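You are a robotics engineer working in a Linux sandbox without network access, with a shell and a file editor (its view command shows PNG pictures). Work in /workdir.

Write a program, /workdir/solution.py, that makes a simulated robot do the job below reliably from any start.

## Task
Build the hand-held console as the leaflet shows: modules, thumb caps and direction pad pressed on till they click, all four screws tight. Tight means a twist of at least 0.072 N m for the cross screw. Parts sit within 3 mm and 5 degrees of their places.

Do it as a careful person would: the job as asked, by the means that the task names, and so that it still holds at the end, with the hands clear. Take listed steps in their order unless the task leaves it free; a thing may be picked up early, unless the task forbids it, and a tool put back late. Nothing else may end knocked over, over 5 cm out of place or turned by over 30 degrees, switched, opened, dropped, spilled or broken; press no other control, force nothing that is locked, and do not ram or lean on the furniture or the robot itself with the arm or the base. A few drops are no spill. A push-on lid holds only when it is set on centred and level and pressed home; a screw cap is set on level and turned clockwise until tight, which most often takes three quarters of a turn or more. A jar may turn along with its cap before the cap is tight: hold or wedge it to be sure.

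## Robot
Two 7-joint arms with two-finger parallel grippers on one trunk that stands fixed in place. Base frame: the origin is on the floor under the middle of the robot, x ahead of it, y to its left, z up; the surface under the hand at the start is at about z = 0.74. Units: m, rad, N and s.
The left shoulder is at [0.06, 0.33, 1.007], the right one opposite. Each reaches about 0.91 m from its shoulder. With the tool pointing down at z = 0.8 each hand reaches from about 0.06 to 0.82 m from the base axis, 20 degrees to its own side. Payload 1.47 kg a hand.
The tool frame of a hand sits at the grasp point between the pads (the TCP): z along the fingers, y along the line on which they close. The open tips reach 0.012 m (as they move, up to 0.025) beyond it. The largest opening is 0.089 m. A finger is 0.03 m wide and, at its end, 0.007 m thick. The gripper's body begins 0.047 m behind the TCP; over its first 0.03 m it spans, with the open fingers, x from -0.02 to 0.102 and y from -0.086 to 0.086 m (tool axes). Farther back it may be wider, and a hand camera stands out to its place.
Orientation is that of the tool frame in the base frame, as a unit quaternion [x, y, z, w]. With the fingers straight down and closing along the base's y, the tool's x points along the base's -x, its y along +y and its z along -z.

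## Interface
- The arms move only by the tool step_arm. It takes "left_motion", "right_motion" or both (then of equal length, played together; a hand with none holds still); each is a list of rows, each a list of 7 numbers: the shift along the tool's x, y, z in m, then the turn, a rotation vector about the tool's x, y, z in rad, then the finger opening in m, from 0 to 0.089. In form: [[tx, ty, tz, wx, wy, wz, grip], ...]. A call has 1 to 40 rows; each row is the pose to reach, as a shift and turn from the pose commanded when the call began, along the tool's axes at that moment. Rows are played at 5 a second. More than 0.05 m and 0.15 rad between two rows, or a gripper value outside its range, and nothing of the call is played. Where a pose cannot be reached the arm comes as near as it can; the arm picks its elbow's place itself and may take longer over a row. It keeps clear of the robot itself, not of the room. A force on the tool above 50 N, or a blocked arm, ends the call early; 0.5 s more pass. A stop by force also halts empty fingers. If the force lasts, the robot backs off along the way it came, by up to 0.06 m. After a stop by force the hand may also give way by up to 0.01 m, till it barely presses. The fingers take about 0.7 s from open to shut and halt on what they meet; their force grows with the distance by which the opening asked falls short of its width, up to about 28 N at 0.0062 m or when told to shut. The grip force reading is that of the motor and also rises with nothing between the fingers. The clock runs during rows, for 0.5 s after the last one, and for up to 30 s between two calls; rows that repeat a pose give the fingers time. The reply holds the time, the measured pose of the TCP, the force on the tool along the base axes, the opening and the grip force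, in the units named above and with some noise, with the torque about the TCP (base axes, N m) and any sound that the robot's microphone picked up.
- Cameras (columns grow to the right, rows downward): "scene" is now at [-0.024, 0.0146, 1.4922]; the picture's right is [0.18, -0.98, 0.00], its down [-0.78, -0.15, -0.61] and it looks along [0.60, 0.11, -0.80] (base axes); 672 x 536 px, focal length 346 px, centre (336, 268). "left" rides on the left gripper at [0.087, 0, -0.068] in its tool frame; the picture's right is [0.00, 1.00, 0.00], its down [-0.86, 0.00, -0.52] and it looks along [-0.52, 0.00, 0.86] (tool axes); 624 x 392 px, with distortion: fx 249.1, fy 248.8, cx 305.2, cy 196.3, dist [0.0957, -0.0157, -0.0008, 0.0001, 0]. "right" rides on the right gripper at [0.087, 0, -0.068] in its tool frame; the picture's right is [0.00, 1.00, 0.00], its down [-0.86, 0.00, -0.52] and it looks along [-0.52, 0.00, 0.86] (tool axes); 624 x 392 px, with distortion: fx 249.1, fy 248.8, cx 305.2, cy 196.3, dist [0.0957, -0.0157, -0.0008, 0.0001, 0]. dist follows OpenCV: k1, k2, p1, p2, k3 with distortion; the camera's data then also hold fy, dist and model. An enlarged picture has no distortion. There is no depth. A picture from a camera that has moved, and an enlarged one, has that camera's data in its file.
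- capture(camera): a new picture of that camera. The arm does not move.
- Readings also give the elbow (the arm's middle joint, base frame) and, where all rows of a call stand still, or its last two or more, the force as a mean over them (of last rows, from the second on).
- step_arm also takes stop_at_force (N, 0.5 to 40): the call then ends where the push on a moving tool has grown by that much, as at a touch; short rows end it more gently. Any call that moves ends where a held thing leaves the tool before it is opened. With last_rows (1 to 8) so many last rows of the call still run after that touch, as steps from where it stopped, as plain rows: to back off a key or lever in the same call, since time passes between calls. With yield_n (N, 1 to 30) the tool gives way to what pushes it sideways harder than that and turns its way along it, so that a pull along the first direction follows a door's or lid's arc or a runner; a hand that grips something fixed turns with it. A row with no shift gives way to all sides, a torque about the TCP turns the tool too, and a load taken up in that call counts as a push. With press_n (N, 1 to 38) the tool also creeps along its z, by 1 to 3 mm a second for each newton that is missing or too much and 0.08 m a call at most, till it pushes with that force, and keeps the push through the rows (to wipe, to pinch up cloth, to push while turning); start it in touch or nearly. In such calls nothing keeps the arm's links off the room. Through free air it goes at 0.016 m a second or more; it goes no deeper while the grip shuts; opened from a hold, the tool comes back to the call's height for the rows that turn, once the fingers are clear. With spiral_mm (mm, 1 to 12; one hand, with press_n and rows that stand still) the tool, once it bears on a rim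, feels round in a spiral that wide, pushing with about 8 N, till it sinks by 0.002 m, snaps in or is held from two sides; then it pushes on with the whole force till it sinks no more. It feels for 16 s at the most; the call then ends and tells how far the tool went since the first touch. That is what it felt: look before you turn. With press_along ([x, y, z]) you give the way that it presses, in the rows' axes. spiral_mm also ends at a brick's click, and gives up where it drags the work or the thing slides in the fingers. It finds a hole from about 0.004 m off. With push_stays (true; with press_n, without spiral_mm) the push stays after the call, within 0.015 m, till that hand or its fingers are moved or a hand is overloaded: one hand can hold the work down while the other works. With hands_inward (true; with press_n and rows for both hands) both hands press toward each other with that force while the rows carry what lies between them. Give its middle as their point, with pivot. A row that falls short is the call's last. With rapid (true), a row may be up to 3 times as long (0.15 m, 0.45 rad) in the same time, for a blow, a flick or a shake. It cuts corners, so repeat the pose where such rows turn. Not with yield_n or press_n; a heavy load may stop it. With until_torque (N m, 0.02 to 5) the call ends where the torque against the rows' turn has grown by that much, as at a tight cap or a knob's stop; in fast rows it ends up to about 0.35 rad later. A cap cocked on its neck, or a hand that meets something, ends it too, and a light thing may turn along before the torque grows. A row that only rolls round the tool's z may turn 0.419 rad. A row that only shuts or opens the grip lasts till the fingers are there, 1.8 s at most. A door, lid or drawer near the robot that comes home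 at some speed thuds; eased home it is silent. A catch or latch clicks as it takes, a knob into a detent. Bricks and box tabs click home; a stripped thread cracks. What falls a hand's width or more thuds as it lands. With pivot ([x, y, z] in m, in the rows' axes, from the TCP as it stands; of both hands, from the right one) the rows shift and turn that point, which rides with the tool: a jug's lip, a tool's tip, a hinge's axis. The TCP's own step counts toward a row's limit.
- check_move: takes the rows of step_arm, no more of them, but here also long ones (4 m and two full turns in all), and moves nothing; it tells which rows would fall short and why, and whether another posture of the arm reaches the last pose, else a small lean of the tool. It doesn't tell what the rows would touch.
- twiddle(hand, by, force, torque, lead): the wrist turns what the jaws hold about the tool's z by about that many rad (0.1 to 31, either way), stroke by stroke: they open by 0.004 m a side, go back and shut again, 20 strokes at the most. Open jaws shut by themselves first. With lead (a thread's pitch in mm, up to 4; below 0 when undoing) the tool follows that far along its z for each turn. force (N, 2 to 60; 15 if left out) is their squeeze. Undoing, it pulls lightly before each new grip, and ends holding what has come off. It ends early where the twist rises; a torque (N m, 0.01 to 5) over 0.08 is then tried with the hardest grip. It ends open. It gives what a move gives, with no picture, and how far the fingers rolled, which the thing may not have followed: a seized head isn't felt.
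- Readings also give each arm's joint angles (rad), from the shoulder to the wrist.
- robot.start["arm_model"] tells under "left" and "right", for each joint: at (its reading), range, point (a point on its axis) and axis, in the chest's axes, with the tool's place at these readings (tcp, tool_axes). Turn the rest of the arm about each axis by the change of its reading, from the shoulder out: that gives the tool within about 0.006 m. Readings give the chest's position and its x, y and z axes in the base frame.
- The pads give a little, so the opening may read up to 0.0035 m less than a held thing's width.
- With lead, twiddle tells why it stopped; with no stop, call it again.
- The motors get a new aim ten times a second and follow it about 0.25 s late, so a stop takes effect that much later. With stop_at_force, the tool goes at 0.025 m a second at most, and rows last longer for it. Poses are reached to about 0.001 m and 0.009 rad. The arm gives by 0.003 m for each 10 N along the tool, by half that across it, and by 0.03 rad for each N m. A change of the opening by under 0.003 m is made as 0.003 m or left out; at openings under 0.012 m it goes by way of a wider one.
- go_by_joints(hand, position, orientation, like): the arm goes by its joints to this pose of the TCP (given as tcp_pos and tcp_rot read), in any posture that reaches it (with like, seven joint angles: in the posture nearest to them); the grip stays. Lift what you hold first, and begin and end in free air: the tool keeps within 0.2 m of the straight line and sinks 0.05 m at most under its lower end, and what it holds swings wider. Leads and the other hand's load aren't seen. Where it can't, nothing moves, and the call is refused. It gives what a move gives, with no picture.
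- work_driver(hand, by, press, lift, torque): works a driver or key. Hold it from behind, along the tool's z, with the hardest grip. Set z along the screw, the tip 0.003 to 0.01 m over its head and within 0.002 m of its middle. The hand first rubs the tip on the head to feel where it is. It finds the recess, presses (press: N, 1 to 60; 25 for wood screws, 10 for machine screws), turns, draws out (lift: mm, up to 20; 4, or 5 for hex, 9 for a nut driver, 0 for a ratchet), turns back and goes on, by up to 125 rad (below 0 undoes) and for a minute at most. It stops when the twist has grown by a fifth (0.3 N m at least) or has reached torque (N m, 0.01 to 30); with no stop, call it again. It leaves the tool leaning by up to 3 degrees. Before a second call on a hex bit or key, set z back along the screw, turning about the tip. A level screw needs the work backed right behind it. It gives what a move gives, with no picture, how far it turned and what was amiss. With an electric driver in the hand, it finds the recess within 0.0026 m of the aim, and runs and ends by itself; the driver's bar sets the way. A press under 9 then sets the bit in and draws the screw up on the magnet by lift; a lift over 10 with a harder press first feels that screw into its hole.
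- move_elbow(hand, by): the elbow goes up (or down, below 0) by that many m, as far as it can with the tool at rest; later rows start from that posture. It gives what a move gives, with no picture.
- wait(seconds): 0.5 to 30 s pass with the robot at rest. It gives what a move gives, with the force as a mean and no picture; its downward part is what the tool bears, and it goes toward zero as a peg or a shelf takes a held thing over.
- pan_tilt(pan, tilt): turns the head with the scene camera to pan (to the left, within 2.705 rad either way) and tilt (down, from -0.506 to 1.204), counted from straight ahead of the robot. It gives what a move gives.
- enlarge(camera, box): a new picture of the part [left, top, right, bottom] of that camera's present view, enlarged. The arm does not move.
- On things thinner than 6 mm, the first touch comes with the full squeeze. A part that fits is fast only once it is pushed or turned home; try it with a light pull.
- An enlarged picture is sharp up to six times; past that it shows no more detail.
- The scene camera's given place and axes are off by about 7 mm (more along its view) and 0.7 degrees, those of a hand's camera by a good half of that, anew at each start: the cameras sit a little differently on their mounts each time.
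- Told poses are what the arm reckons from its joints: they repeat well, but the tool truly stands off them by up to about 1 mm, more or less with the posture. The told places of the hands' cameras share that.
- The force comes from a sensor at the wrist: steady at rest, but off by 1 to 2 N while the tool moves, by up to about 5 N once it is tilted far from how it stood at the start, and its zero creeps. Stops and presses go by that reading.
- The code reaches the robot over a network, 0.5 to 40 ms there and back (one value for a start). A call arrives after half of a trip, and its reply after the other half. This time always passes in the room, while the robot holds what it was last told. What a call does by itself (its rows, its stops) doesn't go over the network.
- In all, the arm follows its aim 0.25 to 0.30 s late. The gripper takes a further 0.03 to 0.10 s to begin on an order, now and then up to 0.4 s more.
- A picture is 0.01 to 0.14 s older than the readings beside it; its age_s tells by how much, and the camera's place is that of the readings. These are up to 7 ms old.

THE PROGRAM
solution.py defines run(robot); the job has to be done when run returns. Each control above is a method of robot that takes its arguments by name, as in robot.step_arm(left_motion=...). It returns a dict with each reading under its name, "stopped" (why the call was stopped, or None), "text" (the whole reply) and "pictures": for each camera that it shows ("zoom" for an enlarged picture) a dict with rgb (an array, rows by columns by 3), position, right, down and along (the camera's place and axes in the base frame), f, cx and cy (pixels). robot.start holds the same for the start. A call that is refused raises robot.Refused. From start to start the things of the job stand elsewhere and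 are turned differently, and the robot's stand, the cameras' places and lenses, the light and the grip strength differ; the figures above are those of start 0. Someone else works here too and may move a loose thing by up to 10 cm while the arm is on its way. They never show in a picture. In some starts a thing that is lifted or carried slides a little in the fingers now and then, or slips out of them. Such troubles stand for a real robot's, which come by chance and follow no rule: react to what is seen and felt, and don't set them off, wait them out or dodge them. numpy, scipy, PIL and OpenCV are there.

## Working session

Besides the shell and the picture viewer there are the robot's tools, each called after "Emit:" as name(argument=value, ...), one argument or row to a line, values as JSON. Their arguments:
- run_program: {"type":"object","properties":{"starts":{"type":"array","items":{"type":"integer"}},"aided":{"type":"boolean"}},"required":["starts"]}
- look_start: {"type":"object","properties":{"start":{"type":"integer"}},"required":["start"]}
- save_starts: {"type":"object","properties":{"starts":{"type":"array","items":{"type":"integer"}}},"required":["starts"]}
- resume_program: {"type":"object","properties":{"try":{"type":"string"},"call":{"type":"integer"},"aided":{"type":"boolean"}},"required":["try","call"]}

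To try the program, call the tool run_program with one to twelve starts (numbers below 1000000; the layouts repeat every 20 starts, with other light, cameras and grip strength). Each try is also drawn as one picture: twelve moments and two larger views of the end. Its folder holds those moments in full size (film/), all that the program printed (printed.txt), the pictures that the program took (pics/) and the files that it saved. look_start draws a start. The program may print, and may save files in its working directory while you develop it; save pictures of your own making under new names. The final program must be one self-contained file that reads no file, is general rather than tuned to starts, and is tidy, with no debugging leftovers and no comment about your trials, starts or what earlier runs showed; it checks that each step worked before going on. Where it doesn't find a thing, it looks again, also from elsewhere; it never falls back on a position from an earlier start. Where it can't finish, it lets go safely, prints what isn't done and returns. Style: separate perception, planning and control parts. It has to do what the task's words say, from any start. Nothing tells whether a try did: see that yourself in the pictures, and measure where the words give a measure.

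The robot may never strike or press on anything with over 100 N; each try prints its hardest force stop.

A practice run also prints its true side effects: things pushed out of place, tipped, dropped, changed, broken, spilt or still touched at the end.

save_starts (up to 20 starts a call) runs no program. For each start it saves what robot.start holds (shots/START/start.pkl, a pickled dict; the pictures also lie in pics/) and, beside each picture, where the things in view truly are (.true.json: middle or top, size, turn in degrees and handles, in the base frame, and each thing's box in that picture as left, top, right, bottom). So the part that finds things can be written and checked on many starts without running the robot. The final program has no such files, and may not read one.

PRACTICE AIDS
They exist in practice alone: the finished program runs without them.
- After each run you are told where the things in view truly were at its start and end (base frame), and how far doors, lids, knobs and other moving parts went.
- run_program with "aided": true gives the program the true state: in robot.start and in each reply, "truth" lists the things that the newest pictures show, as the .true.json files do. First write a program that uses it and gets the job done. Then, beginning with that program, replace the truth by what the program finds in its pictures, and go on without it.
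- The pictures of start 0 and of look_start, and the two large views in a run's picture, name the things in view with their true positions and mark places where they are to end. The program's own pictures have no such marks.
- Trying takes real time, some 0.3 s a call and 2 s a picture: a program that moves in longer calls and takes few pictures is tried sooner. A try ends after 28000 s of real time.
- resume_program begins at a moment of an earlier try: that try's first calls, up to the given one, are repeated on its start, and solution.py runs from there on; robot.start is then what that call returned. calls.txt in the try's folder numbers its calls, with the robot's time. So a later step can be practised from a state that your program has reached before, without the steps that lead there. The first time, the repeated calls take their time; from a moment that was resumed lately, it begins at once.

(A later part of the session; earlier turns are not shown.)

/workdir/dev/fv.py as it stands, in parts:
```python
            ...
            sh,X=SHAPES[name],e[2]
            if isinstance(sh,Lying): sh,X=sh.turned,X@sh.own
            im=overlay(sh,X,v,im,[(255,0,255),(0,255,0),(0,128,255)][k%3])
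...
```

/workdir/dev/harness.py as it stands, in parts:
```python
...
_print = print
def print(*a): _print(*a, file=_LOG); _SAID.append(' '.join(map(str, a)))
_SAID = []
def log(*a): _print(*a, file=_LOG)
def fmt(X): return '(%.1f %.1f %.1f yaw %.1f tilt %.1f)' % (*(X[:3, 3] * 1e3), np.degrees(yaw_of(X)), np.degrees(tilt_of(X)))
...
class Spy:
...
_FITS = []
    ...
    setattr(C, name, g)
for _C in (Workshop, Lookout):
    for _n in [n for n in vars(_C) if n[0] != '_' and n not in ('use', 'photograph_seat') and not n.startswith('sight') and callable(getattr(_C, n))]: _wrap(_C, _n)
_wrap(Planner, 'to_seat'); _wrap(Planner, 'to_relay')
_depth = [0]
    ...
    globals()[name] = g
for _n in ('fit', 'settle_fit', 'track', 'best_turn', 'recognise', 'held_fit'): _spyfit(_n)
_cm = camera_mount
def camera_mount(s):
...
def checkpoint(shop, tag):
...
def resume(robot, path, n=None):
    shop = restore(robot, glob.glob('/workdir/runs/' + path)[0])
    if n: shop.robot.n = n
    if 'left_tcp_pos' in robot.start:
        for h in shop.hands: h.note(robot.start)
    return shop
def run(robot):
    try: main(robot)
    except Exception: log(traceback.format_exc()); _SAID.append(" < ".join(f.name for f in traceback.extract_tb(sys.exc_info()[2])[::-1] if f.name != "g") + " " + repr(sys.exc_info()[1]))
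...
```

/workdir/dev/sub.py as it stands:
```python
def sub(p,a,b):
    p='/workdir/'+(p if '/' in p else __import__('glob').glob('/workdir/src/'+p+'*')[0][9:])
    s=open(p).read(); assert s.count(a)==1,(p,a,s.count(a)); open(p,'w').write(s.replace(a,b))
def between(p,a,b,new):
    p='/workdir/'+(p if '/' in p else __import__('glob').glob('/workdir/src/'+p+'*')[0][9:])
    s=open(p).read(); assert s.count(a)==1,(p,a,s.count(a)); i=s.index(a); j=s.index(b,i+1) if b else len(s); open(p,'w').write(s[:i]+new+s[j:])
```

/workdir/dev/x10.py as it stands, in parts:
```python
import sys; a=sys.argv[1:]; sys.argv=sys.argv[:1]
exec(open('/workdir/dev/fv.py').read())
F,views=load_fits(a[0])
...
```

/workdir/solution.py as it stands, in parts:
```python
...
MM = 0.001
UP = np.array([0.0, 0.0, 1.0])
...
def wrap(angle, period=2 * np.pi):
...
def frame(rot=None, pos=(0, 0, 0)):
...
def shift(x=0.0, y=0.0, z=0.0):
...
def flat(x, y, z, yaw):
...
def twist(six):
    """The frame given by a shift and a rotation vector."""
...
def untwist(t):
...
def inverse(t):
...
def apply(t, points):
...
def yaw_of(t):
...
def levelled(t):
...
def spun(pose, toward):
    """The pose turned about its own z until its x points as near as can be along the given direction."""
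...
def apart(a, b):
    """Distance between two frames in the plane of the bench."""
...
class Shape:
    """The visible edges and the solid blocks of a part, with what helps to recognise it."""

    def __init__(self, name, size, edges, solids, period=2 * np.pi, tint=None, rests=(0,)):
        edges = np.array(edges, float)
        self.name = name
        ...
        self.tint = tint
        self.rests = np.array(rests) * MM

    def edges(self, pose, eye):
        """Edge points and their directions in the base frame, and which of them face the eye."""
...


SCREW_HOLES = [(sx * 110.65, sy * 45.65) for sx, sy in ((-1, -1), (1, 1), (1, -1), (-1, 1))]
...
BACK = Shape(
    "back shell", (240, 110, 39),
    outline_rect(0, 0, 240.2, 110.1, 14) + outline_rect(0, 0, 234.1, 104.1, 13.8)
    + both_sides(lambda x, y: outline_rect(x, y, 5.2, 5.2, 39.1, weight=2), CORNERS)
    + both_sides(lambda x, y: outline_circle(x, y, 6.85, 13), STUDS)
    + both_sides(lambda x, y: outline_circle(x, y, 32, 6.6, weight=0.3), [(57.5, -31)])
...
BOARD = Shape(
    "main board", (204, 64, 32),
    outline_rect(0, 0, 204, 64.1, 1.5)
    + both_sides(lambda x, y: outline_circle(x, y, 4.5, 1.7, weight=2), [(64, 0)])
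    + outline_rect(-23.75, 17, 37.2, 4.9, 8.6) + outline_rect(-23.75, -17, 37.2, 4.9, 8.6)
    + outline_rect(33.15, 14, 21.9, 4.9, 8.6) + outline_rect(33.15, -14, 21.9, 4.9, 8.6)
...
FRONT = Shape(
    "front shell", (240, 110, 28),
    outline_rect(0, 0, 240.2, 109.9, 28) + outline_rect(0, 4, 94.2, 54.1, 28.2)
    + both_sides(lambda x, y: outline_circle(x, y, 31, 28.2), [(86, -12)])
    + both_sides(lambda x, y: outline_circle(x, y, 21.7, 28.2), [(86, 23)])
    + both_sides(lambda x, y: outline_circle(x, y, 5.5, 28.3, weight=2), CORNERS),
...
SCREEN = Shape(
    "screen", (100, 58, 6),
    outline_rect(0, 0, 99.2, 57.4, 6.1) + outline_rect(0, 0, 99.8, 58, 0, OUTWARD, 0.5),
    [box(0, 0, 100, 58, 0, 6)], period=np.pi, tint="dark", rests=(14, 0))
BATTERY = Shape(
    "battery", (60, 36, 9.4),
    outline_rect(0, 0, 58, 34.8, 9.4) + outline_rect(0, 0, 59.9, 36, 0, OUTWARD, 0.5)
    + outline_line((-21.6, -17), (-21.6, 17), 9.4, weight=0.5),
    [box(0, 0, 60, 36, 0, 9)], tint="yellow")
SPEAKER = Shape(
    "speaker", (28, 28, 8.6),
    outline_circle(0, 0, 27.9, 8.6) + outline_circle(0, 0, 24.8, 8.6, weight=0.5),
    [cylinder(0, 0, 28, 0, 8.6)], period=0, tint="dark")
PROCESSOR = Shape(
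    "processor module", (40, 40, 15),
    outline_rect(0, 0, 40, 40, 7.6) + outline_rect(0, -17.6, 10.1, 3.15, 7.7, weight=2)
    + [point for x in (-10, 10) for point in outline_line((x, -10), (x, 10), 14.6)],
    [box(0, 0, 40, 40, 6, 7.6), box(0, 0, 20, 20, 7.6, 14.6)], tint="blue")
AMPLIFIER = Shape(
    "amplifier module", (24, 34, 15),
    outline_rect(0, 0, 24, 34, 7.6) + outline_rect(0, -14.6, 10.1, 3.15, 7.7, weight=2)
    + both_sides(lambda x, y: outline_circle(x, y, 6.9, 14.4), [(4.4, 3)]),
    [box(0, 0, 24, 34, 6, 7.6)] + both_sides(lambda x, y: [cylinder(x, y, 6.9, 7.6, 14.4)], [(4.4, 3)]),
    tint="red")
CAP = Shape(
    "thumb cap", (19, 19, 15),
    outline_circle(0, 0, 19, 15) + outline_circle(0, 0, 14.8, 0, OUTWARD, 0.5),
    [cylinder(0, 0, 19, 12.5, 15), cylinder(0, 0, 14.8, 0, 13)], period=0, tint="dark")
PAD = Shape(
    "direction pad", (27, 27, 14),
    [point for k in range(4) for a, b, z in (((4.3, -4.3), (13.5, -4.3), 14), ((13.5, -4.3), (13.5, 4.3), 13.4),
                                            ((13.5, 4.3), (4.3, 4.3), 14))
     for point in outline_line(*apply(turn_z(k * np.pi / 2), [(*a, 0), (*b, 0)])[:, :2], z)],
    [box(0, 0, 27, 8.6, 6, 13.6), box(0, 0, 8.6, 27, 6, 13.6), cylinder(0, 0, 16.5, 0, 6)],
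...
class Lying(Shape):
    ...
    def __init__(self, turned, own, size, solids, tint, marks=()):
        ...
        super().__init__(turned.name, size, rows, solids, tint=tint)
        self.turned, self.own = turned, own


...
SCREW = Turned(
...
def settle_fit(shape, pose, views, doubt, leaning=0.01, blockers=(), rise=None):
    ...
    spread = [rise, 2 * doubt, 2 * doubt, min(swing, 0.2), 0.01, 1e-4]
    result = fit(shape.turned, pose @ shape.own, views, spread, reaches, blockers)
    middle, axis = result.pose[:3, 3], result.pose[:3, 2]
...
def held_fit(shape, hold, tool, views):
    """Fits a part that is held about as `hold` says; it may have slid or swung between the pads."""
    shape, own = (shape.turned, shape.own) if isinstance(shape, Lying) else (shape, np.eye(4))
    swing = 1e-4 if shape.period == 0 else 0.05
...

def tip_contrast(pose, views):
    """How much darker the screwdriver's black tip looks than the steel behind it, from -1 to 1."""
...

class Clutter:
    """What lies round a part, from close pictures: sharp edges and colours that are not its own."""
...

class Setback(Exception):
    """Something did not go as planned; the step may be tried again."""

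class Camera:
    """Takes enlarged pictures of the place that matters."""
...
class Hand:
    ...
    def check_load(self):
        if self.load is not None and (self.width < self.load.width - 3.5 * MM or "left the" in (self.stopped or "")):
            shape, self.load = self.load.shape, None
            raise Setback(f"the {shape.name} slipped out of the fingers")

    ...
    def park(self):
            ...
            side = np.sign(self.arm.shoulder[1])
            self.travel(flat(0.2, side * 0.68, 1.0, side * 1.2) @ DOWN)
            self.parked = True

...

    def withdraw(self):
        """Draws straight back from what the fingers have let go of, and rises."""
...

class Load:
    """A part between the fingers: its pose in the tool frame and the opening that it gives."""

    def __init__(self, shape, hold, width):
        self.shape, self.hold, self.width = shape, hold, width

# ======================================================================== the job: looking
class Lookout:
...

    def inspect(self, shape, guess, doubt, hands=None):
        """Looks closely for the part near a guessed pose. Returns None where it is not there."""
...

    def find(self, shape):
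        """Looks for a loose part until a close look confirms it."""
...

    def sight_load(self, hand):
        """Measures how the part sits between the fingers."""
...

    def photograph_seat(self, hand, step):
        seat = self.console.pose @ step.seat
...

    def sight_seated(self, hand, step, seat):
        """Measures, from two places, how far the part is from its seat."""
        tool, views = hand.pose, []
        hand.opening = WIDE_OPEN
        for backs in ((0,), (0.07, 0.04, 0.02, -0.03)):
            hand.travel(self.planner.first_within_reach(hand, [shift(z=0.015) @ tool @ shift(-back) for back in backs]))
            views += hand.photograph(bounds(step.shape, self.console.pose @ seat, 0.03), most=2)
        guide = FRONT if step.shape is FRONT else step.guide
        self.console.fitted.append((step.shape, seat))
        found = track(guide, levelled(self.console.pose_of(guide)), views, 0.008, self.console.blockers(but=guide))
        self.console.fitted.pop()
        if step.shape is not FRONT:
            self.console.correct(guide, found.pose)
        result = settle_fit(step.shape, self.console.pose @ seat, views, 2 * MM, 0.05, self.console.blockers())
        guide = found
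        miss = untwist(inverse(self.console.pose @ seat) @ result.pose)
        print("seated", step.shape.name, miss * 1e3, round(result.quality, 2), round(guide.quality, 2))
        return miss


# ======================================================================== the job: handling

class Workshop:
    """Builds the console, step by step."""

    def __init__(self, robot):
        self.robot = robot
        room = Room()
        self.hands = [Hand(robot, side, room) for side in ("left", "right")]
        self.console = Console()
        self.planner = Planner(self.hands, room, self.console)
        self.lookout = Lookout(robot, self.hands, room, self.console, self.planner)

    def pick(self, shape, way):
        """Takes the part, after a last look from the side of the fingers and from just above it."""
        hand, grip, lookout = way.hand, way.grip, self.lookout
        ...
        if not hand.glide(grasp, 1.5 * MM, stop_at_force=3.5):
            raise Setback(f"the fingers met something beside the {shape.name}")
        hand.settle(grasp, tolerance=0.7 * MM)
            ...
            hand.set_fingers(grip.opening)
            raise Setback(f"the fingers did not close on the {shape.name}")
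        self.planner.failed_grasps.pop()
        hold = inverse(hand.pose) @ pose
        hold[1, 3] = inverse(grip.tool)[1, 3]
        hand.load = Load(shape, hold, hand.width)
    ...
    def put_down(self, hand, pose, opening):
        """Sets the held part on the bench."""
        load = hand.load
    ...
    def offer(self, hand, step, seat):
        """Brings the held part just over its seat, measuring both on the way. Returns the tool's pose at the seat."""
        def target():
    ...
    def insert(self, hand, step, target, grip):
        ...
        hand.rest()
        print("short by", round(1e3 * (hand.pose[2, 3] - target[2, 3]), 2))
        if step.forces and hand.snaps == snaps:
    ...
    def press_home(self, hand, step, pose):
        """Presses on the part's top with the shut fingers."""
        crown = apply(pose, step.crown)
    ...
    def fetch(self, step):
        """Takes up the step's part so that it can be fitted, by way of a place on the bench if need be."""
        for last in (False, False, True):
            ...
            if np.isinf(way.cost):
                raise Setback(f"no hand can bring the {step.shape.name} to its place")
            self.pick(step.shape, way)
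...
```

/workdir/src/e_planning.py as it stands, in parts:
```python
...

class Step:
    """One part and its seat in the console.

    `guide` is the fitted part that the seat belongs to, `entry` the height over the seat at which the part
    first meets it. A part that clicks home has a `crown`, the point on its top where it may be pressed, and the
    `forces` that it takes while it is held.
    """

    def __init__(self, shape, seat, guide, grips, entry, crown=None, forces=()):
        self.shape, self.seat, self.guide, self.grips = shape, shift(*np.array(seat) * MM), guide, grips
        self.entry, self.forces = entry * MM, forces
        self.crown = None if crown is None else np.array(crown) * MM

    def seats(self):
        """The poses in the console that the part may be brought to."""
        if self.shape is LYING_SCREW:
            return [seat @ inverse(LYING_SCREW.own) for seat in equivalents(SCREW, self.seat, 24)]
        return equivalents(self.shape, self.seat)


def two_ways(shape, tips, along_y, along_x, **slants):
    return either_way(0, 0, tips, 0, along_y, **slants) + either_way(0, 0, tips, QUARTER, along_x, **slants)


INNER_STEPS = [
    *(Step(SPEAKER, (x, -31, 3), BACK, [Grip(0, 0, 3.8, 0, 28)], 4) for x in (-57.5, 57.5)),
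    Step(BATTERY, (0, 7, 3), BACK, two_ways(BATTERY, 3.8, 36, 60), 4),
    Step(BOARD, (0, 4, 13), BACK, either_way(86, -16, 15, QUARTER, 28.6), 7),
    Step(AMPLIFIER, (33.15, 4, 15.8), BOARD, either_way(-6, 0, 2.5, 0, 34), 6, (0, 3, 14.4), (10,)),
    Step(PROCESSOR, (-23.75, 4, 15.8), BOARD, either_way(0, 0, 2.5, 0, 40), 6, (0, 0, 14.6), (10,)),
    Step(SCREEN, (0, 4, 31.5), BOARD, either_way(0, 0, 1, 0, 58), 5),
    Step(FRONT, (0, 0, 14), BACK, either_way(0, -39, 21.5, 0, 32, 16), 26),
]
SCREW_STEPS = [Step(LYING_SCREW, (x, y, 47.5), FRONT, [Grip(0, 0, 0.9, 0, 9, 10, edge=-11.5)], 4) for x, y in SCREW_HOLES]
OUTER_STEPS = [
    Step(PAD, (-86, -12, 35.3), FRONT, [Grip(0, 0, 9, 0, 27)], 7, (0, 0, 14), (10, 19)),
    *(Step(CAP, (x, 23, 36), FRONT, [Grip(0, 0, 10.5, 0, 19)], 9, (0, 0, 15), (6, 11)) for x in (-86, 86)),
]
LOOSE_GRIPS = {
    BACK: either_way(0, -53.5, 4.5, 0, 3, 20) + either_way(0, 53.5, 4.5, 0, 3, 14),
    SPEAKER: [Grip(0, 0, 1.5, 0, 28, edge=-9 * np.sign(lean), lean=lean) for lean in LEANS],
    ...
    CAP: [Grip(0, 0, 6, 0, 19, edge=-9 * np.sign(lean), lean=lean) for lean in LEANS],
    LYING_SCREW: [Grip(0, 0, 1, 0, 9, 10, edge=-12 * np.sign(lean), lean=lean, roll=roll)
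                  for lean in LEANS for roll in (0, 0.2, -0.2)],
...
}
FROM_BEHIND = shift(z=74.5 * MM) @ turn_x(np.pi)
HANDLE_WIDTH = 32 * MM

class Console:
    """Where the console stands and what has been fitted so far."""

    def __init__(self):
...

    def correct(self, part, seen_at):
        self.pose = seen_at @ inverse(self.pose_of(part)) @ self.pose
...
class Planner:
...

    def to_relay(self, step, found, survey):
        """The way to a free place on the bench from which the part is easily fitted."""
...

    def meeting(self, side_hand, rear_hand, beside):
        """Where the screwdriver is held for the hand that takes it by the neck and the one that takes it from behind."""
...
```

```bash
cd /workdir; cp -r src /tmp/src_bak; cat > /tmp/e.py <<'E'
import sys; sys.path.insert(0,'dev')
from sub import *
# ---------------- planning
between('e_','class Step:','LOOSE_GRIPS = {','''class Step:
    """One part and its seat in the console.

    `guide` is the fitted part that the seat belongs to, `entry` the height over the seat at which the part
    first meets it, and `slack` the height up to which a part that has come to rest counts as gone in. A part that
    clicks home has a `crown`, the point on its top where it may be pressed, and the `forces` that it takes while
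    it is held.
    """

    def __init__(self, shape, seat, guide, grips, entry, slack=2.0, crown=None, forces=()):
        self.shape, self.seat, self.guide, self.grips = shape, shift(*np.array(seat) * MM), guide, grips
        self.entry, self.slack, self.forces = entry * MM, slack * MM, forces
        self.crown = None if crown is None else np.array(crown) * MM

    def seats(self):
        """The poses in the console that the part may be brought to."""
        return [seat @ inverse(self.shape.own) for seat in equivalents(self.shape.body, self.seat, 24)]


def two_ways(shape, tips, along_y, along_x, **slants):
    return either_way(0, 0, tips, 0, along_y, **slants) + either_way(0, 0, tips, QUARTER, along_x, **slants)


def screw_grips(leans):
    return [Grip(0, 0, 0.9, 0, 9, 10 - 16 * abs(roll), -11.5 * (np.sign(lean) or 1), lean, roll, axle=4.7)
            for lean in leans for roll in (0, 0.12, -0.12)]


INNER_STEPS = [
    *(Step(SPEAKER, (x, -31, 3), BACK, [Grip(0, 0, 3.8, 0, 28)], 4) for x in (-57.5, 57.5)),
    Step(BATTERY, (0, 7, 3), BACK, two_ways(1.5 + 2.3, 36, 60), 4),
    Step(BOARD, (0, 4, 13), BACK, either_way(86, -16, 15, QUARTER, 28.6), 7),
    Step(AMPLIFIER, (33.15, 4, 15.8), BOARD, either_way(-6, 0, 2.5, 0, 34), 6, 8, (0, 3, 14.4), (10,)),
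    Step(PROCESSOR, (-23.75, 4, 15.8), BOARD, either_way(0, 0, 2.5, 0, 40), 6, 8, (0, 0, 14.6), (10,)),
    Step(SCREEN, (0, 4, 31.5), BOARD, either_way(0, 0, 1, 0, 58), 5),
    Step(FRONT, (0, 0, 14), BACK, either_way(0, -39, 21.5, 0, 32, 16), 26, 4.5),
]
SCREW_STEPS = [Step(LYING_SCREW, (x, y, 47.5), FRONT, screw_grips([0]), 4, 2.6) for x, y in SCREW_HOLES]
OUTER_STEPS = [
    Step(PAD, (-86, -12, 35.3), FRONT, [Grip(0, 0, 9, 0, 27)], 7, 3.5, (0, 0, 14), (10, 19)),
    *(Step(CAP, (x, 23, 36), FRONT, [Grip(0, 0, 10.5, 0, 19)], 9, 4, (0, 0, 15), (6, 11)) for x in (-86, 86)),
]
''')
s=open('src/e_planning.py').read()
s=s.replace('def two_ways(shape, ','def two_ways(').replace('1.5 + 2.3','3.8')
for n in ('BATTERY','AMPLIFIER','PROCESSOR'): s=s.replace('two_ways(%s, '%n,'two_ways(')
open('src/e_planning.py','w').write(s)
between('e_','    LYING_SCREW: [Grip(0, 0, 1,','FROM_BEHIND =','''    LYING_SCREW: screw_grips(LEANS + (0.8, -0.8)),
    LYING_DRIVER: [Grip(15, 0, 2 - 3 * abs(roll), 0, 27, 12 - 10 * abs(roll), roll=roll, axle=12.3)
                   for roll in (0, 0.15, -0.15, 0.27, -0.27, 0.38, -0.38)],
}
PLATE = 42 * MM
''')
between('e_','    def to_relay(','    def meeting(','''    def bench_goals(self, shape, pose, survey):
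        """Free places for the part that both hands reach, each with a cost."""
        places = relay_places(survey, shape, pose, [hand.arm.shoulder for hand in self.hands])
        if shape.period == 0 and places:
            return [(places[0][0], place) for place in equivalents(shape, places[0][1])]
        return places

    def to_relay(self, step, found, survey):
        """The way to a free place on the bench from which the part is easily fitted."""
        goals = [(cost + self.to_seat(step, Found(found.shape, place)).cost, place)
                 for cost, place in self.bench_goals(found.shape, found.pose, survey)]
        return self.choose(found, [goal for goal in goals if np.isfinite(goal[0])], LOOSE_GRIPS[found.shape],
                           self.bench_cost)

    def aside(self, hand, survey):
        """Where the hand can lay down what it holds."""
        load = hand.load
        way = cheapest(Way(cost + self.bench_cost(hand, place, load.grip), goal=place)
                       for cost, place in self.bench_goals(load.shape, load.source, survey))
        return load.source if np.isinf(way.cost) else way.goal

    def upright(self, hand, point, tip):
        """The tool's pose, pointing down, that has the tip of what it holds at the point."""
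        outward = np.arctan2(*(point - hand.arm.shoulder)[1::-1])
        poses = [flat(*point, outward + turn) @ DOWN @ shift(*-tip) for turn in (0, 0.8, -0.8)]
        return cheapest(Way(hand.arm.strain(pose), goal=pose) for pose in poses)

    def driving_hand(self):
        """The hand that best reaches all four screws with the screwdriver."""
        tip = apply(inverse(FROM_BEHIND), (0, 0, DRIVER_TIP))
        points = [apply(self.console.pose @ step.seat, (0, 0, 0.03)) for step in SCREW_STEPS]
        return cheapest(Way(sum(min(50, self.upright(hand, point, tip).cost) for point in points)
                            - 2 * np.sign(hand.arm.shoulder[1]), hand) for hand in self.hands).hand

''')
# ---------------- models
sub('b_','''        self.rests = np.array(rests) * MM
''','''        self.rests = np.array(rests) * MM
        self.body, self.own = self, np.eye(4)
''')
sub('b_','self.turned, self.own = turned, own','self.body, self.own = turned, own')
sub('b_','''"""The visible edges and the solid blocks of a part, with what helps to recognise it."""''','''"""The visible edges and the solid blocks of a part, with what helps to recognise it.

    `body` is the shape that is fitted in free space, and `own` its pose in this one's frame.
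    """''')
sub('d_','fit(shape.turned,','fit(shape.body,')
sub('d_','shape, own = (shape.turned, shape.own) if isinstance(shape, Lying) else (shape, np.eye(4))','shape, own = shape.body, shape.own')
sub('dev/fv.py','sh.turned','sh.body')
# ---------------- control
between('f_','class Load:',None,'''class Load:
    """A part between the fingers: its pose in the tool frame, the opening that it gives, and how it was taken."""

    def __init__(self, shape, hold, width, grip=None, source=None):
        self.shape, self.hold, self.width, self.grip, self.source = shape, hold, width, grip, source
''')
sub('f_','''class Camera:''','''class Slip(Setback):
    """A part has left the fingers at about this pose."""

    def __init__(self, shape, pose):
        super().__init__(f"the {shape.name} slipped out of the fingers")
        self.shape, self.pose = shape, pose


class Camera:''')
sub('f_','''            shape, self.load = self.load.shape, None
            raise Setback(f"the {shape.name} slipped out of the fingers")''','''            load, self.load = self.load, None
            raise Slip(load.shape, self.pose @ load.hold)''')
sub('f_','''            self.travel(flat(0.2, side * 0.68, 1.0, side * 1.2) @ DOWN)
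''','''            place = (0.2, side * 0.68, 1.0) if self.load is None else (0.45, side * 0.6, 0.98)
            self.travel(flat(*place, side * 1.2) @ DOWN)
''')
sub('f_','''    def withdraw(self):''','''    def work_driver(self):
        """Drives the screw under the screwdriver's tip. Tells whether it ended on a rising twist."""
        for _ in range(3):
            self.note(self.robot.work_driver(hand=self.side, by=60, press=10, lift=4, torque=DRIVING_TORQUE))
            self.check_load()
            if self.stopped:
                break
        return "twist" in (self.stopped or "")

    def bears_twist(self, tip):
        """Turns the pressed screwdriver on by little steps. Tells whether the screw holds against the proof torque."""
        self.play([np.zeros(6)] * 8, press_n=10)
        idle, turned = self.moment[2], 0.0
        while self.moment[2] - idle < PROOF_TORQUE and turned < 0.4:
            self.play([np.r_[0, 0, 0, 0, 0, 0.018]] * 4, press_n=10, pivot=tip.tolist())
            turned += 0.018
        held = self.moment[2] - idle >= PROOF_TORQUE
        self.play([np.r_[0, 0, -2.5 * MM, 0, 0, -0.02]] * 2, pivot=tip.tolist())
        return held

    def withdraw(self):''')
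sub('f_','''class Setback(''','''DRIVING_TORQUE, PROOF_TORQUE = 0.12, 0.11


class Setback(''')
# ---------------- job
between('g_','    def inspect(','    def find(','''    def hover_over(self, point, distance):
        """Brings a hand's camera over the point. Returns the hand, or None where none gets there."""
        way = self.planner.viewpoint(point, distance, self.hands)
        if np.isinf(way.cost):
            return None
        hand = self.use(way.hand)
        hand.rise()
        if hand.load is None:
            hand.opening = WIDE_OPEN
        hand.travel(way.goal)
        if hand.load is None and hand.width < WIDE_OPEN - 0.005:
            hand.set_fingers(WIDE_OPEN)
        return hand

    def inspect(self, shape, guess, doubt):
        """Looks closely for the part near a guessed pose. Returns None where it is not there."""
        hand = self.hover_over(guess[:3, 3], max(0.19, 1.9 * (shape.radius + doubt)))
        if hand is None:
            return None
        step = float(np.clip(shape.radius / 60, 0.35 * MM, 1.5 * MM))
        wide = hand.photograph(square_round(guess, shape.radius + doubt), step / 2, 2)
        blockers = self.console.blockers(but=shape)
        bases = hand.bench + (shape.rests if hand.calibrated else np.linspace(-0.008, 0.008, 4))
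        rated = recognise(shape, wide, guess[:2, 3] - doubt, guess[:2, 3] + doubt, bases, step, blockers)
        if not rated or rated[0][0] < 0.3:
            return None
        pose = rated[0][1].pose
        views = hand.photograph(bounds(shape, pose, 0.004), 0.15 * MM, 3)
        rating, result = best_turn(shape, pose, views, step, 0.25 if shape is BOARD else 0.01, blockers)
        return Found(shape, result.pose, Clutter(wide, shape, result.pose, hand.bench)) if rating > 0.55 else None

    def find_console(self):
        """Looks for the console round its last place, first from afar and then closely."""
        shell = self.console.top_shell()
        before = self.console.pose_of(shell)
        guesses = search(shell, self.survey.views, before[:2, 3] - 0.13, before[:2, 3] + 0.13, before[2, 3], 2.5 * MM,
                         yaw_of(before) + np.arange(-1.5, 1.5, 0.02), 2)
        for _, guess in guesses:
            hand = self.hover_over(guess[:3, 3], 0.26)
            if hand is not None:
                views = hand.photograph(bounds(shell, guess, 0.025), 0.3 * MM, 3)
                result = track(shell, guess, views, 0.025, self.console.blockers(but=shell))
                if result.quality > 0.55:
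                    return self.console.correct(shell, result.pose)
        raise Setback("the console is not to be seen")

''')
between('g_','    def sight_seated(','# ======================================================================== the job: handling','''    def sight_seated(self, hand, step, seat):
        """Checks, from two places, that the part has stayed in its seat."""
        console, body, seat = self.console, step.shape.body, seat @ step.shape.own
        tool, views = hand.pose, []
        hand.opening = WIDE_OPEN
        for backs in ((0,), (0.07, 0.04, 0.02, -0.03)):
            hand.travel(self.planner.first_within_reach(hand, [shift(z=0.015) @ tool @ shift(-back) for back in backs]))
            views += hand.photograph(bounds(body, console.pose @ seat, 0.03), most=2)
        if body is not FRONT:
            blockers = console.blockers(but=step.guide) + [(body.solids, console.pose @ seat)]
            guide = track(step.guide, levelled(console.pose_of(step.guide)), views, 0.008, blockers)
            if guide.quality < 0.45:
                raise Setback("the console is no longer where it was")
            console.correct(step.guide, guide.pose)
        result = seated_fit(body, console.pose @ seat, views, console.blockers())
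        miss = untwist(inverse(console.pose @ seat) @ result.pose)
        print("seated", body.name, miss * 1e3, round(result.quality, 2))
        if result.quality < 0.45 or np.linalg.norm(miss[:2]) > 2.8 * MM:
            self.last_seen[step.shape] = console.pose @ seat
            raise Setback(f"the {body.name} does not sit in its place")

    def sight_blade(self, hand):
        """Measures how the screwdriver that is held from behind sits in the hand. Returns its tip in the tool frame."""
        own = hand.load.hold @ LYING_DRIVER.own
        views = hand.photograph(square_round(hand.pose @ own @ shift(z=DRIVER_TIP), 0.025), 0.1 * MM)
        result = blade_fit(hand.pose @ own, views, 6 * MM, swinging=True)
        if result.quality < 0.6:
            raise Setback("the screwdriver does not sit in the fingers as it should")
        hand.load.hold = inverse(hand.pose) @ result.pose @ inverse(LYING_DRIVER.own)
        return tip_of(hand.load)


''')
sub('d_','def tip_contrast(','''def seated_fit(shape, seat, views, blockers):
    """Fits a part that ought to be in its seat; a screw may stand a little askew there."""
    leaning, swing = 0.08 if shape is SCREW else 0.02, 1e-4 if shape.period == 0 else 0.05
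    return max((fit(shape, seat @ shift(x * MM, y * MM, z * MM), views, [0.003, 0.003, 0.001, leaning, leaning, swing],
                    np.array([2, 1.2, 0.7, 0.4]) * MM, blockers)
                for x, y, z in ((0, 0, 0), (0, 0, 1.5), (1.5, 0, 0), (-1.5, 0, 0), (0, 1.5, 0), (0, -1.5, 0))),
               key=lambda result: result.quality)


def tip_contrast(''')
sub('d_','class Clutter:','''def square_round(pose, reach):
    return pose[:3, 3] + reach * np.array([(1, 1, 0), (1, -1, 0), (-1, 1, 0), (-1, -1, 0)])


class Clutter:''')
sub('e_','''    def correct(self''','''    def top_shell(self):
        return FRONT if any(shape is FRONT for shape, _ in self.fitted) else BACK

    def correct(self''')
sub('e_','''

class Console:''','''

def tip_of(load):
    """The held screwdriver's tip in the tool frame."""
    return apply(load.hold @ LYING_DRIVER.own, (0, 0, DRIVER_TIP))


class Console:''')
between('g_','class Workshop:',None,open('/tmp/new_job.py').read())
E
cat > /tmp/new_job.py <<'E'
class Handler:
    """Takes things up, lays them down and passes the screwdriver from hand to hand."""

    def __init__(self, planner, lookout):
        self.planner, self.lookout = planner, lookout

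    def pick(self, shape, way):
        """Takes the part, after a last look from the side of the fingers and from just above it."""
        hand, grip, lookout = way.hand, way.grip, self.lookout
        lookout.last_seen[shape] = way.start
        lookout.use(hand).rise()
        hand.opening = grip.opening
        lift = shift(z=max(0.0, shape.size[2] - grip.tips) + 0.012)
        hand.travel(self.planner.first_within_reach(
            hand, [lift @ way.start @ grip.tool @ shift(-back, 0, -0.02) for back in (0.05, 0.025, 0)]))
        if abs(hand.width - grip.opening) > 3 * MM:
            hand.set_fingers(grip.opening)
        pose, views = lookout.sight_loose(hand, shape, way.start)
        hand.travel(lift @ pose @ grip.tool)
        pose = lookout.sight_again(hand, shape, pose, views)
        grasp = pose @ grip.tool
        self.planner.failed_grasps.append(grasp)
        if grip.slant:
            lift = shift(*-lift[2, 3] / abs(grasp[2, 2]) * grasp[:3, 2])
        hand.settle(lift @ grasp, tolerance=0.5 * MM)
        if not hand.glide(grasp, 1.5 * MM, stop_at_force=3.5):
            if hand.pose[2, 3] - grasp[2, 3] > 1.2 * MM:
                raise Setback(f"the fingers met something beside the {shape.name}")
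            grasp = shift(z=hand.pose[2, 3] - grasp[2, 3] + 0.5 * MM) @ grasp
        hand.settle(grasp, tolerance=0.7 * MM)
        hand.set_fingers(grip.width - 8 * MM)
        if not -3.6 * MM < hand.width - grip.width < 2.5 * MM:
            raise Setback(f"the fingers did not close on the {shape.name}")
        hold = inverse(hand.pose) @ pose
        hold[1, 3] = inverse(grip.tool)[1, 3]
        if not hand.glide(shift(z=0.006) @ hand.pose, 2 * MM, stop_at_force=8):
            raise Setback(f"the {shape.name} does not come away")
        self.planner.failed_grasps.pop()
        hand.load = Load(shape, hold, hand.width, grip, pose)
        hand.load.width = max(hand.width, grip.width - 1.5 * MM)
        lookout.taken.append((shape, pose))
        hand.check_load()
        hand.rise()

    def put_down(self, hand, pose):
        """Sets the held part on the bench."""
        load = hand.load
        pose = flat(*pose[:2, 3], hand.bench, yaw_of(pose))
        self.lookout.use(hand).travel(hand.raised(pose @ inverse(load.hold)))
        self.lookout.sight_load(hand, sure=False)
        hand.travel(shift(z=0.02) @ pose @ inverse(load.hold))
        hand.feel_down(0.024, pace=1 * MM)
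        self.lookout.last_seen[load.shape] = hand.pose @ load.hold
        hand.let_go(load.grip.opening)
        hand.withdraw()

    def pass_over(self, giver, taker, driver, tool, width):
        """Passes the screwdriver, which the giver holds at the pose `driver`, to a hand that takes it at `tool`."""
        taker.opening = width + 0.028
        taker.travel(driver @ tool @ shift(z=-0.1))
        taker.set_fingers(taker.opening)
        try:
            for back in (0.1, 0.06):
                taker.glide(driver @ tool @ shift(z=-back), 0.01)
                driver = self.lookout.sight_offered(taker, giver, driver, from_behind=tool is FROM_BEHIND)
            if not taker.glide(driver @ tool, 0.005, stop_at_force=4):
                raise Setback("the hand met something as it reached for the screwdriver")
            taker.set_fingers(0)
            if abs(taker.width - width) > 4 * MM:
                raise Setback("the fingers did not close on the screwdriver")
        except Setback:
            taker.let_go(width + 0.028)
            taker.glide(taker.pose @ shift(z=-0.09), 0.01)
            raise
        hold = inverse(taker.pose) @ driver @ inverse(LYING_DRIVER.own)
        load = Load(LYING_DRIVER, hold, taker.width, giver.load.grip, giver.load.source)
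        giver.let_go(giver.width + 0.025)
        giver.glide(giver.pose @ shift(z=-0.08), 0.01)
        taker.load = load
        giver.park()


class Fitter:
    """Brings parts to their seats in the console."""

    NUDGES = [(0, 0), (0, 0), (0.7, 0), (-0.7, 0), (0, 0.7), (0, -0.7)]

    def __init__(self, console, planner, lookout, handler):
        self.console, self.planner, self.lookout, self.handler = console, planner, lookout, handler

    def fetch(self, step):
        """Takes up the step's part so that it can be fitted, by way of a place on the bench if need be."""
        for last in (False, False, True):
            found = self.lookout.find(step.shape)
            way = self.planner.to_seat(step, found)
            if way.cost > 4 and not last:
                self.lookout.look_over_bench()
                relay = self.planner.to_relay(step, found, self.lookout.survey)
                if relay.cost + 1 < way.cost:
                    self.handler.pick(step.shape, relay)
                    self.handler.put_down(relay.hand, relay.goal)
                    continue
            if np.isinf(way.cost):
                self.lookout.refuted.append((step.shape, found.pose))
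                raise Setback(f"no hand can bring the {step.shape.name} to its place")
            self.handler.pick(step.shape, way)
            return way

    def offer(self, hand, step, seat):
        """Brings the held part just over its seat, measuring both on the way. Returns the tool's pose at the seat."""
        def target():
            return self.console.pose @ seat @ inverse(hand.load.hold)
        lookout = self.lookout
        asides = {FRONT: [(0, 0.1), (0, -0.1), (0, 0.06), (0, -0.06)], LYING_SCREW: [(0, 0, -0.03)]}.get(
            step.shape, [(-0.06, 0), (-0.04, 0), (-0.02, 0)])
        hand.travel(self.planner.first_within_reach(
            hand, [shift(z=step.entry + 0.03) @ target() @ shift(*aside) for aside in asides + [(0, 0)]]))
        lookout.sight_load(hand)
        views = lookout.photograph_seat(hand, step)
        lookout.sight_console(step.guide, views, 0.006)
        hand.travel(shift(z=step.entry + 0.005) @ target())
        lookout.sight_load(hand)
        lookout.sight_console(step.guide, views + lookout.photograph_seat(hand, step), 0.8 * MM)
        leading = corners_of(step.shape)[::2] * 0.7
        if step.shape is LYING_SCREW:
            leading = apply(LYING_SCREW.own, [(0, 0, SCREW_TIP)])
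        hand.settle(shift(z=step.entry + 0.002) @ target(), apply(hand.load.hold, leading))
        return target()

    def lower(self, hand, step, target):
        """Lowers the held part until it rests. Tells whether it went in."""
        hand.rest()
        depth = hand.pose[2, 3] - target[2, 3] + (-0.003 if step.shape is FRONT else 0.0015)
        hand.feel_down(depth, *((1.5, 0.4 * MM) if step.shape is LYING_SCREW else ()))
        hand.rest()
        print("short by", round(1e3 * (hand.pose[2, 3] - target[2, 3]), 2))
        return hand.pose[2, 3] - target[2, 3] < step.slack

    def press_home(self, hand, step, pose):
        """Presses on the part's top with the shut fingers."""
        crown = apply(pose, step.crown)
        tool = flat(*crown, yaw_of(hand.pose)) @ DOWN @ shift(z=-finger_reach(0))
        hand.set_fingers(0)
        hand.travel(shift(z=0.006) @ tool)
        hand.feel_down(0.014)
        hand.press((10, 18, 26, 34))
        hand.withdraw()

    def install(self, step):
        way = self.fetch(step)
        hand, seat = way.hand, inverse(self.console.pose) @ way.goal
        snaps = hand.snaps
        if not any(self.lower(hand, step, self.offer(hand, step, shift(x * MM, y * MM) @ seat)) for x, y in self.NUDGES):
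            raise Setback(f"the {step.shape.name} does not go into its place")
        if step.forces and hand.snaps == snaps:
            hand.press(step.forces)
        pose = self.lookout.last_seen[step.shape] = hand.pose @ hand.load.hold
        hand.let_go(way.grip.width + 7 * MM)
        hand.withdraw()
        if step.forces and hand.snaps == snaps:
            self.press_home(hand, step, pose)
            if hand.snaps == snaps:
                raise Setback(f"the {step.shape.name} does not click home")
        self.lookout.sight_seated(hand, step, seat)
        self.console.fitted.append((step.shape.body, step.seat))
        self.lookout.last_seen.pop(step.shape)


class Fastener:
    """Works with the screwdriver. One hand takes it by the neck, the other takes it over from behind and drives."""

    def __init__(self, hands, console, planner, lookout, handler):
        self.hands, self.console, self.planner, self.lookout, self.handler = hands, console, planner, lookout, handler
        self.home = self.beside = self.driving = None

    def holder(self):
        return next((hand for hand in self.hands if hand.load is not None and hand.load.shape is LYING_DRIVER), None)

    def pick_up(self, hands, home):
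        """Takes the screwdriver from the bench with one of the hands, so that it can be laid at its `home`."""
        found = self.lookout.find(LYING_DRIVER)
        self.home = found.pose if self.home is None else self.home
        way = self.planner.choose(found, [(0, self.home if home else found.pose)], LOOSE_GRIPS[LYING_DRIVER],
                                  self.planner.bench_cost, hands)
        if np.isinf(way.cost):
            raise Setback("no hand reaches the screwdriver")
        self.handler.pick(LYING_DRIVER, way)
        way.hand.set_fingers(0)

    def take_from_behind(self):
        """Returns the hand that drives, with the screwdriver in it."""
        if self.holder() is None:
            self.driving = self.planner.driving_hand()
            self.pick_up([hand for hand in self.hands if hand is not self.driving], home=False)
        giver = self.holder()
        if giver is not self.driving:
            self.lookout.use(giver)
            self.lookout.sight_load(giver)
            self.beside = inverse(spun(giver.load.hold @ LYING_DRIVER.own, UP))
            giver.travel(self.planner.meeting(giver, self.driving, self.beside) @ self.beside)
            self.lookout.sight_load(giver)
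            driver = spun(giver.pose @ giver.load.hold @ LYING_DRIVER.own, giver.pose[:3, 2])
            self.handler.pass_over(giver, self.driving, driver, FROM_BEHIND, HANDLE_WIDTH)
        return self.lookout.use(self.driving)

    def hover(self, hand, step, x, y, height):
        """Brings the tip over a point of the console, measuring both on the way."""
        def target(rise):
            point = apply(self.console.pose, (x, y, height + rise))
            way = self.planner.upright(hand, point, tip_of(hand.load))
            if np.isinf(way.cost):
                raise Setback("the screwdriver does not reach the screw")
            return way.goal
        for rise, doubt in ((0.014, 0.008), (0.002, 0.003)):
            hand.travel(target(rise))
            self.lookout.sight_console(FRONT, self.lookout.photograph_seat(hand, step), doubt)
            self.lookout.sight_blade(hand)
        hand.settle(target(0), [tip_of(hand.load)], 0.6 * MM)

    def feel_plate(self, hand, step):
        """Touches the front shell beside the screw, which tells how far the blade stands out of the hand."""
        self.hover(hand, step, step.seat[0, 3] * 0.87, step.seat[1, 3], PLATE + 0.009)
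        hand.rest()
        if not hand.feel_down(0.02, 2):
            raise Setback("the screwdriver's tip does not meet the front shell")
        hand.load.hold = shift(z=self.tip_height(hand) - PLATE) @ hand.load.hold
        hand.glide(shift(z=0.017) @ hand.pose, 3 * MM)

    def tip_height(self, hand):
        return apply(inverse(self.console.pose) @ hand.pose, tip_of(hand.load))[2]

    def tighten(self, step):
        hand = self.take_from_behind()
        self.feel_plate(hand, step)
        self.hover(hand, step, *step.seat[:2, 3], PLATE + 0.014)
        hand.rest()
        hand.feel_down(0.016, 2)
        print("head at", self.tip_height(hand) * 1e3)
        hand.glide(shift(z=0.006) @ hand.pose, 3 * MM)
        tight = hand.work_driver() and hand.bears_twist(tip_of(hand.load))
        height = self.tip_height(hand) - PLATE
        print("driven", tight, height * 1e3)
        hand.glide(shift(z=0.015) @ hand.pose, 3 * MM)
        if not (tight and 0.5 * MM < height < 3.8 * MM):
            raise Setback("the screw is not driven home")

    def put_back(self):
        if self.holder() is None:
            self.pick_up(self.hands, home=True)
        elif self.holder() is self.driving and self.beside is not None:
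            giver, taker = self.driving, next(hand for hand in self.hands if hand is not self.driving)
            self.lookout.use(giver).travel(self.planner.meeting(taker, giver, self.beside) @ FROM_BEHIND)
            self.lookout.sight_blade(giver)
            driver = spun(giver.pose @ giver.load.hold @ LYING_DRIVER.own, giver.pose[:3, 0])
            self.handler.pass_over(giver, taker, driver, self.beside, giver.load.grip.width + 1 * MM)
            own = taker.load.hold @ LYING_DRIVER.own
            wanted = inverse(taker.load.grip.tool) @ LYING_DRIVER.own
            taker.load.hold = spun(own, wanted[:3, 0]) @ inverse(LYING_DRIVER.own)
        self.beside = None
        self.handler.put_down(self.holder(), self.home)
        found = self.lookout.find(LYING_DRIVER)
        if apart(found.pose, self.home) > 0.025 or abs(wrap(yaw_of(found.pose) - yaw_of(self.home))) > 0.3:
            raise Setback("the screwdriver does not lie in its place")


# ======================================================================== the job: the order of work

class Workshop:
    """Builds the console step by step, and takes stock and tries again after a setback."""

    TRIES = 5

    def __init__(self, robot):
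        self.robot = robot
        room = Room()
        self.hands = [Hand(robot, side, room) for side in ("left", "right")]
        self.console = Console()
        self.planner = Planner(self.hands, room, self.console)
        self.lookout = Lookout(robot, self.hands, room, self.console, self.planner)
        self.handler = Handler(self.planner, self.lookout)
        self.fitter = Fitter(self.console, self.planner, self.lookout, self.handler)
        self.fastener = Fastener(self.hands, self.console, self.planner, self.lookout, self.handler)

    def set_up(self):
        """Learns how the cameras sit, and lays the back shell where both hands can work on it."""
        lookout, (left, right) = self.lookout, self.hands
        if lookout.survey is None:
            lookout.look_over_bench()
        found = lookout.find(BACK)
        if not left.calibrated:
            found.pose = lookout.calibrate(left, found.pose)
        seen_at = lookout.as_surveyed(BACK, found.pose)
        spot = work_spot(lookout.survey, seen_at, [hand.arm.shoulder for hand in self.hands])
        if not np.allclose(spot, levelled(seen_at)):
            spot = flat(*(spot[:3, 3] + found.pose[:3, 3] - seen_at[:3, 3]),
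                        yaw_of(found.pose) + wrap(yaw_of(spot) - yaw_of(seen_at)))
            way = self.planner.choose(found, [(0, spot)], LOOSE_GRIPS[BACK], self.planner.bench_cost, [left])
            if np.isfinite(way.cost):
                self.handler.pick(BACK, way)
                self.handler.put_down(left, spot)
                found = lookout.find(BACK)
        self.console.pose = lookout.calibrate(right, found.pose)
        self.console.fitted = [(BACK, np.eye(4))]

    def tasks(self):
        """What is to be done, in the leaflet's order: each a name, an action and its arguments."""
        def fitting(steps):
            return [(f"fit the {step.shape.name}", self.fitter.install, [step]) for step in steps]
        return ([("lay out the back shell", self.set_up, [])] + fitting(INNER_STEPS + SCREW_STEPS)
                + [("tighten a screw", self.fastener.tighten, [step]) for step in SCREW_STEPS]
                + [("put the screwdriver back", self.fastener.put_back, [])] + fitting(OUTER_STEPS))

    def clear_hands(self):
        """Opens fingers that hold nothing to be kept, and lifts both hands."""
        for hand in self.hands:
            if not hand.parked:
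                if hand.load is None:
                    hand.set_fingers(max(hand.opening, hand.width + 8 * MM))
                    hand.withdraw()
                hand.rise()

    def take_stock(self):
        """Looks at the bench and the console afresh, and lays a held part aside."""
        self.clear_hands()
        self.lookout.look_over_bench()
        if self.console.pose is not None:
            self.lookout.find_console()
        for hand in self.hands:
            if hand.load is not None and hand.load.shape is not LYING_DRIVER:
                self.handler.put_down(hand, self.planner.aside(hand, self.lookout.survey))

    def persist(self, action, arguments):
        """Tells whether the action succeeded within a few tries."""
        for attempt in range(self.TRIES):
            try:
                if attempt:
                    self.take_stock()
                action(*arguments)
                return True
            except (Setback, self.robot.Refused) as trouble:
                print(f"setback: {trouble}")
                if isinstance(trouble, Slip):
                    self.lookout.last_seen[trouble.shape] = flat(*trouble.pose[:2, 3], BENCH, yaw_of(trouble.pose))
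        return False

    def stand_down(self):
        """Lays down whatever is still held and takes the hands clear."""
        if self.fastener.holder() is not None:
            self.persist(self.fastener.put_back, [])
        if any(hand.load is not None for hand in self.hands):
            self.persist(self.take_stock, [])
        self.persist(self.clear_hands, [])
        for hand in self.hands:
            self.persist(hand.park, [])


def run(robot):
    shop = Workshop(robot)
    tasks = shop.tasks()
    while tasks and shop.persist(*tasks[0][1:]):
        tasks.pop(0)
    shop.stand_down()
    print("Not done: " + "; ".join(name for name, _, _ in tasks) if tasks else "The console is built.")
E
python3 /tmp/e.py; cat > /tmp/e.py <<'E'
import sys; sys.path.insert(0,'dev')
from sub import *
between('g_','    def sight_load(','    def photograph_seat(','''    def sight_load(self, hand, sure=True):
        """Measures how the part sits between the fingers. Unless it has to be `sure`, a poor look is let pass."""
        load = hand.load
        views = hand.photograph(bounds(load.shape, hand.pose @ load.hold, 0.005), most=3)
        result = held_fit(load.shape, load.hold, hand.pose, views)
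        if result.quality >= 0.45:
            load.hold = inverse(hand.pose) @ result.pose
        elif sure:
            raise Setback(f"the {load.shape.name} does not sit in the fingers as it should")

    def sight_offered(self, hand, giver, driver, from_behind):
        """Measures where the screwdriver is that the other hand holds out at about this pose."""
        views = hand.photograph(bounds(LYING_DRIVER, driver @ inverse(LYING_DRIVER.own), 0.005), most=3)
        for view in views:
            view.covers.append((gripper_solids(giver.width), giver.pose))
        if from_behind:
            result = blade_fit(driver, views, 6 * MM, swinging=False)
        else:
            result = fit(DRIVER, driver, views, [0.003] * 3 + [0.005, 0.005, 1e-4], np.geomspace(5 * MM, 0.6 * MM, 6))
        if result.quality < 0.45:
            raise Setback("the screwdriver is not where the other hand holds it out")
        return result.pose

''')
sub('g_','''    def hover_over(''','''    def as_surveyed(self, shape, pose):
        """Where the head camera shows a part that a hand's camera has found at this pose."""
        return track(shape, flat(*pose[:2, 3], BENCH, yaw_of(pose)), self.survey.views, 0.03).pose

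    def hover_over(''')
sub('g_','''        hand.load = Load(shape, hold, hand.width, grip, pose)
        hand.load.width = max(hand.width, grip.width - 1.5 * MM)
''','''        hand.load = Load(shape, hold, width, grip, pose)
''')
sub('g_','''        hold = inverse(hand.pose) @ pose
        hold[1, 3]''','''        hold, width = inverse(hand.pose) @ pose, hand.width
        hold[1, 3]''')
sub('dev/harness.py','for _C in (Workshop, Lookout):','for _C in (Workshop, Lookout, Handler, Fitter, Fastener):')
sub('dev/harness.py',"('use', 'photograph_seat')","('use', 'photograph_seat', 'holder', 'tip_height', 'persist', 'tasks', 'hover_over')")
sub('dev/harness.py',"'recognise', 'held_fit')","'recognise', 'held_fit', 'blade_fit2', 'seated_fit')")
sub('dev/harness.py',"'blade_fit2', ","")
sub('dev/harness.py',"_cm = camera_mount",'''_bf = blade_fit
def blade_fit(pose, views, doubt, swinging):
    _depth[0] += 1
    try: r = _bf(pose, views, doubt, swinging)
    finally: _depth[0] -= 1
    log('    blade_fit', [v.n for v in views], 'q%.2f c%.2f' % (r.quality, tip_contrast(r.pose, views)), 'tip moved', apply(inverse(pose) @ r.pose, (0, 0, DRIVER_TIP)) * 1e3 + [0, 0, 103.3])
    _FITS.append(('blade', 'blade*', r.pose, pose, [(v.n, {k: x for k, x in v.picture.items() if k != 'rgb'}, v.mount, v.covers) for v in views]))
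    return r
_cm = camera_mount''')
sub('dev/harness.py','''    if n: shop.robot.n = n
''','''    if n: shop.robot.n = n
    if not hasattr(shop, 'handler'):
        shop.handler = Handler(shop.planner, shop.lookout)
        shop.fitter = Fitter(shop.console, shop.planner, shop.lookout, shop.handler)
        shop.fastener = Fastener(shop.hands, shop.console, shop.planner, shop.lookout, shop.handler)
''')
sub('dev/harness.py','def run(robot):','''def go(shop, first=0, last=99):
    for k, (name, action, arguments) in list(enumerate(shop.tasks()))[first:last + 1]:
        log('TASK', k, name)
        if not shop.persist(action, arguments): print('FAILED', k, name); break
        checkpoint(shop, k)
    else: print('DONE')
    if last == 99: shop.stand_down()
def run(robot):''')
sub('dev/harness.py',"def print(*a): _print(*a, file=_LOG); _SAID.append(' '.join(map(str, a)))","def print(*a):\n    _print(*a, file=_LOG)\n    if not str(a[0]).startswith(('short by', 'seated')): _SAID.append(' '.join(map(str, a)))")
E
python3 /tmp/e.py
cat > dev/m1.py <<'E'
def main(robot):
    go(Workshop(Spy(robot)))
E
cat > dev/m2.py <<'E'
def main(robot):
    shop = resume(robot, '020*/ck_7.pkl')
    shop.lookout.look_over_bench()
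    go(shop, 9)
E
./mk m2; python3 -m pyflakes solution.py 2>&1 | head
```

```text
python3.13: No module named pyflakes
```

Emit:
resume_program(
  try="020_start0",
  call=468,
)

```text
start 0: the program ran to its end; ended at 1088 s after 553 calls; force stops 0; side effects: none; picture: runs/033_start0/film.png
truly, at the start (base frame, m): beige back shell middle [0.573, 0.107, 0.76], turned -92.0 degrees; silver flat battery middle [0.385, -0.046, 0.745], turned 127.0 degrees; green main board middle [0.687, 0.122, 0.77], turned -90.0 degrees; black screen middle [0.632, 0.345, 0.757], turned -59.0 degrees; teal front shell middle [0.445, 0.411, 0.754], turned -63.0 degrees; round speaker middle [0.665, -0.201, 0.744], turned 134.0 degrees; round speaker middle [0.461, -0.31, 0.744], turned 36.0 degrees; blue processor module middle [0.424, 0.12, 0.747], turned -41.0 degrees; red amplifier module middle [0.542, -0.322, 0.747], turned -96.0 degrees; black thumb cap middle [0.591, -0.218, 0.748], turned -160.0 degrees; black thumb cap middle [0.413, -0.238, 0.748], turned -40.0 degrees; orange direction pad middle [0.518, -0.083, 0.747], turned 12.0 degrees; cross screw middle [0.656, -0.18, 0.744], turned 110.0 degrees; cross screw middle [0.765, -0.036, 0.744], turned -73.0 degrees; cross screw middle [0.606, -0.064, 0.744], turned 72.0 degrees; screw block middle [0.654, -0.085, 0.747], turned -90.0 degrees
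truly, at the end (base frame, m): beige back shell middle [0.569, 0.11, 0.76], turned -92.0 degrees; silver flat battery middle [0.577, 0.11, 0.748], turned -92.0 degrees; green main board middle [0.573, 0.11, 0.769], turned -92.0 degrees; black screen middle [0.573, 0.111, 0.774], turned -92.0 degrees; teal front shell middle [0.569, 0.11, 0.769], turned -92.0 degrees; round speaker middle [0.54, 0.169, 0.747], turned -169.0 degrees; blue processor module middle [0.574, 0.134, 0.763], turned -91.0 degrees; red amplifier module middle [0.572, 0.078, 0.763], turned -92.0 degrees; black thumb cap middle [0.591, -0.218, 0.748], turned -160.0 degrees; black thumb cap middle [0.413, -0.238, 0.748], turned -40.0 degrees; orange direction pad middle [0.518, -0.083, 0.747], turned 12.0 degrees; cross screw middle [0.656, -0.18, 0.744], turned 110.0 degrees; cross screw middle [0.612, -0.002, 0.785], turned 77.0 degrees; processor chip middle [0.524, 0.715, 0.749], turned -90.0 degrees; black memory chip middle [0.524, 0.63, 0.745], turned 0.0 degrees; panel trestle middle [0.514, -0.787, 0.755], turned -90.0 degrees
setback: no screw is to be seen
setback: no hand can bring the screw to its place
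setback: no screw is to be seen
setback: no hand can bring the screw to its place
setback: no hand can bring the screw to its place
setback: no hand can bring the screw to its place
FAILED 11 fit the screw
```

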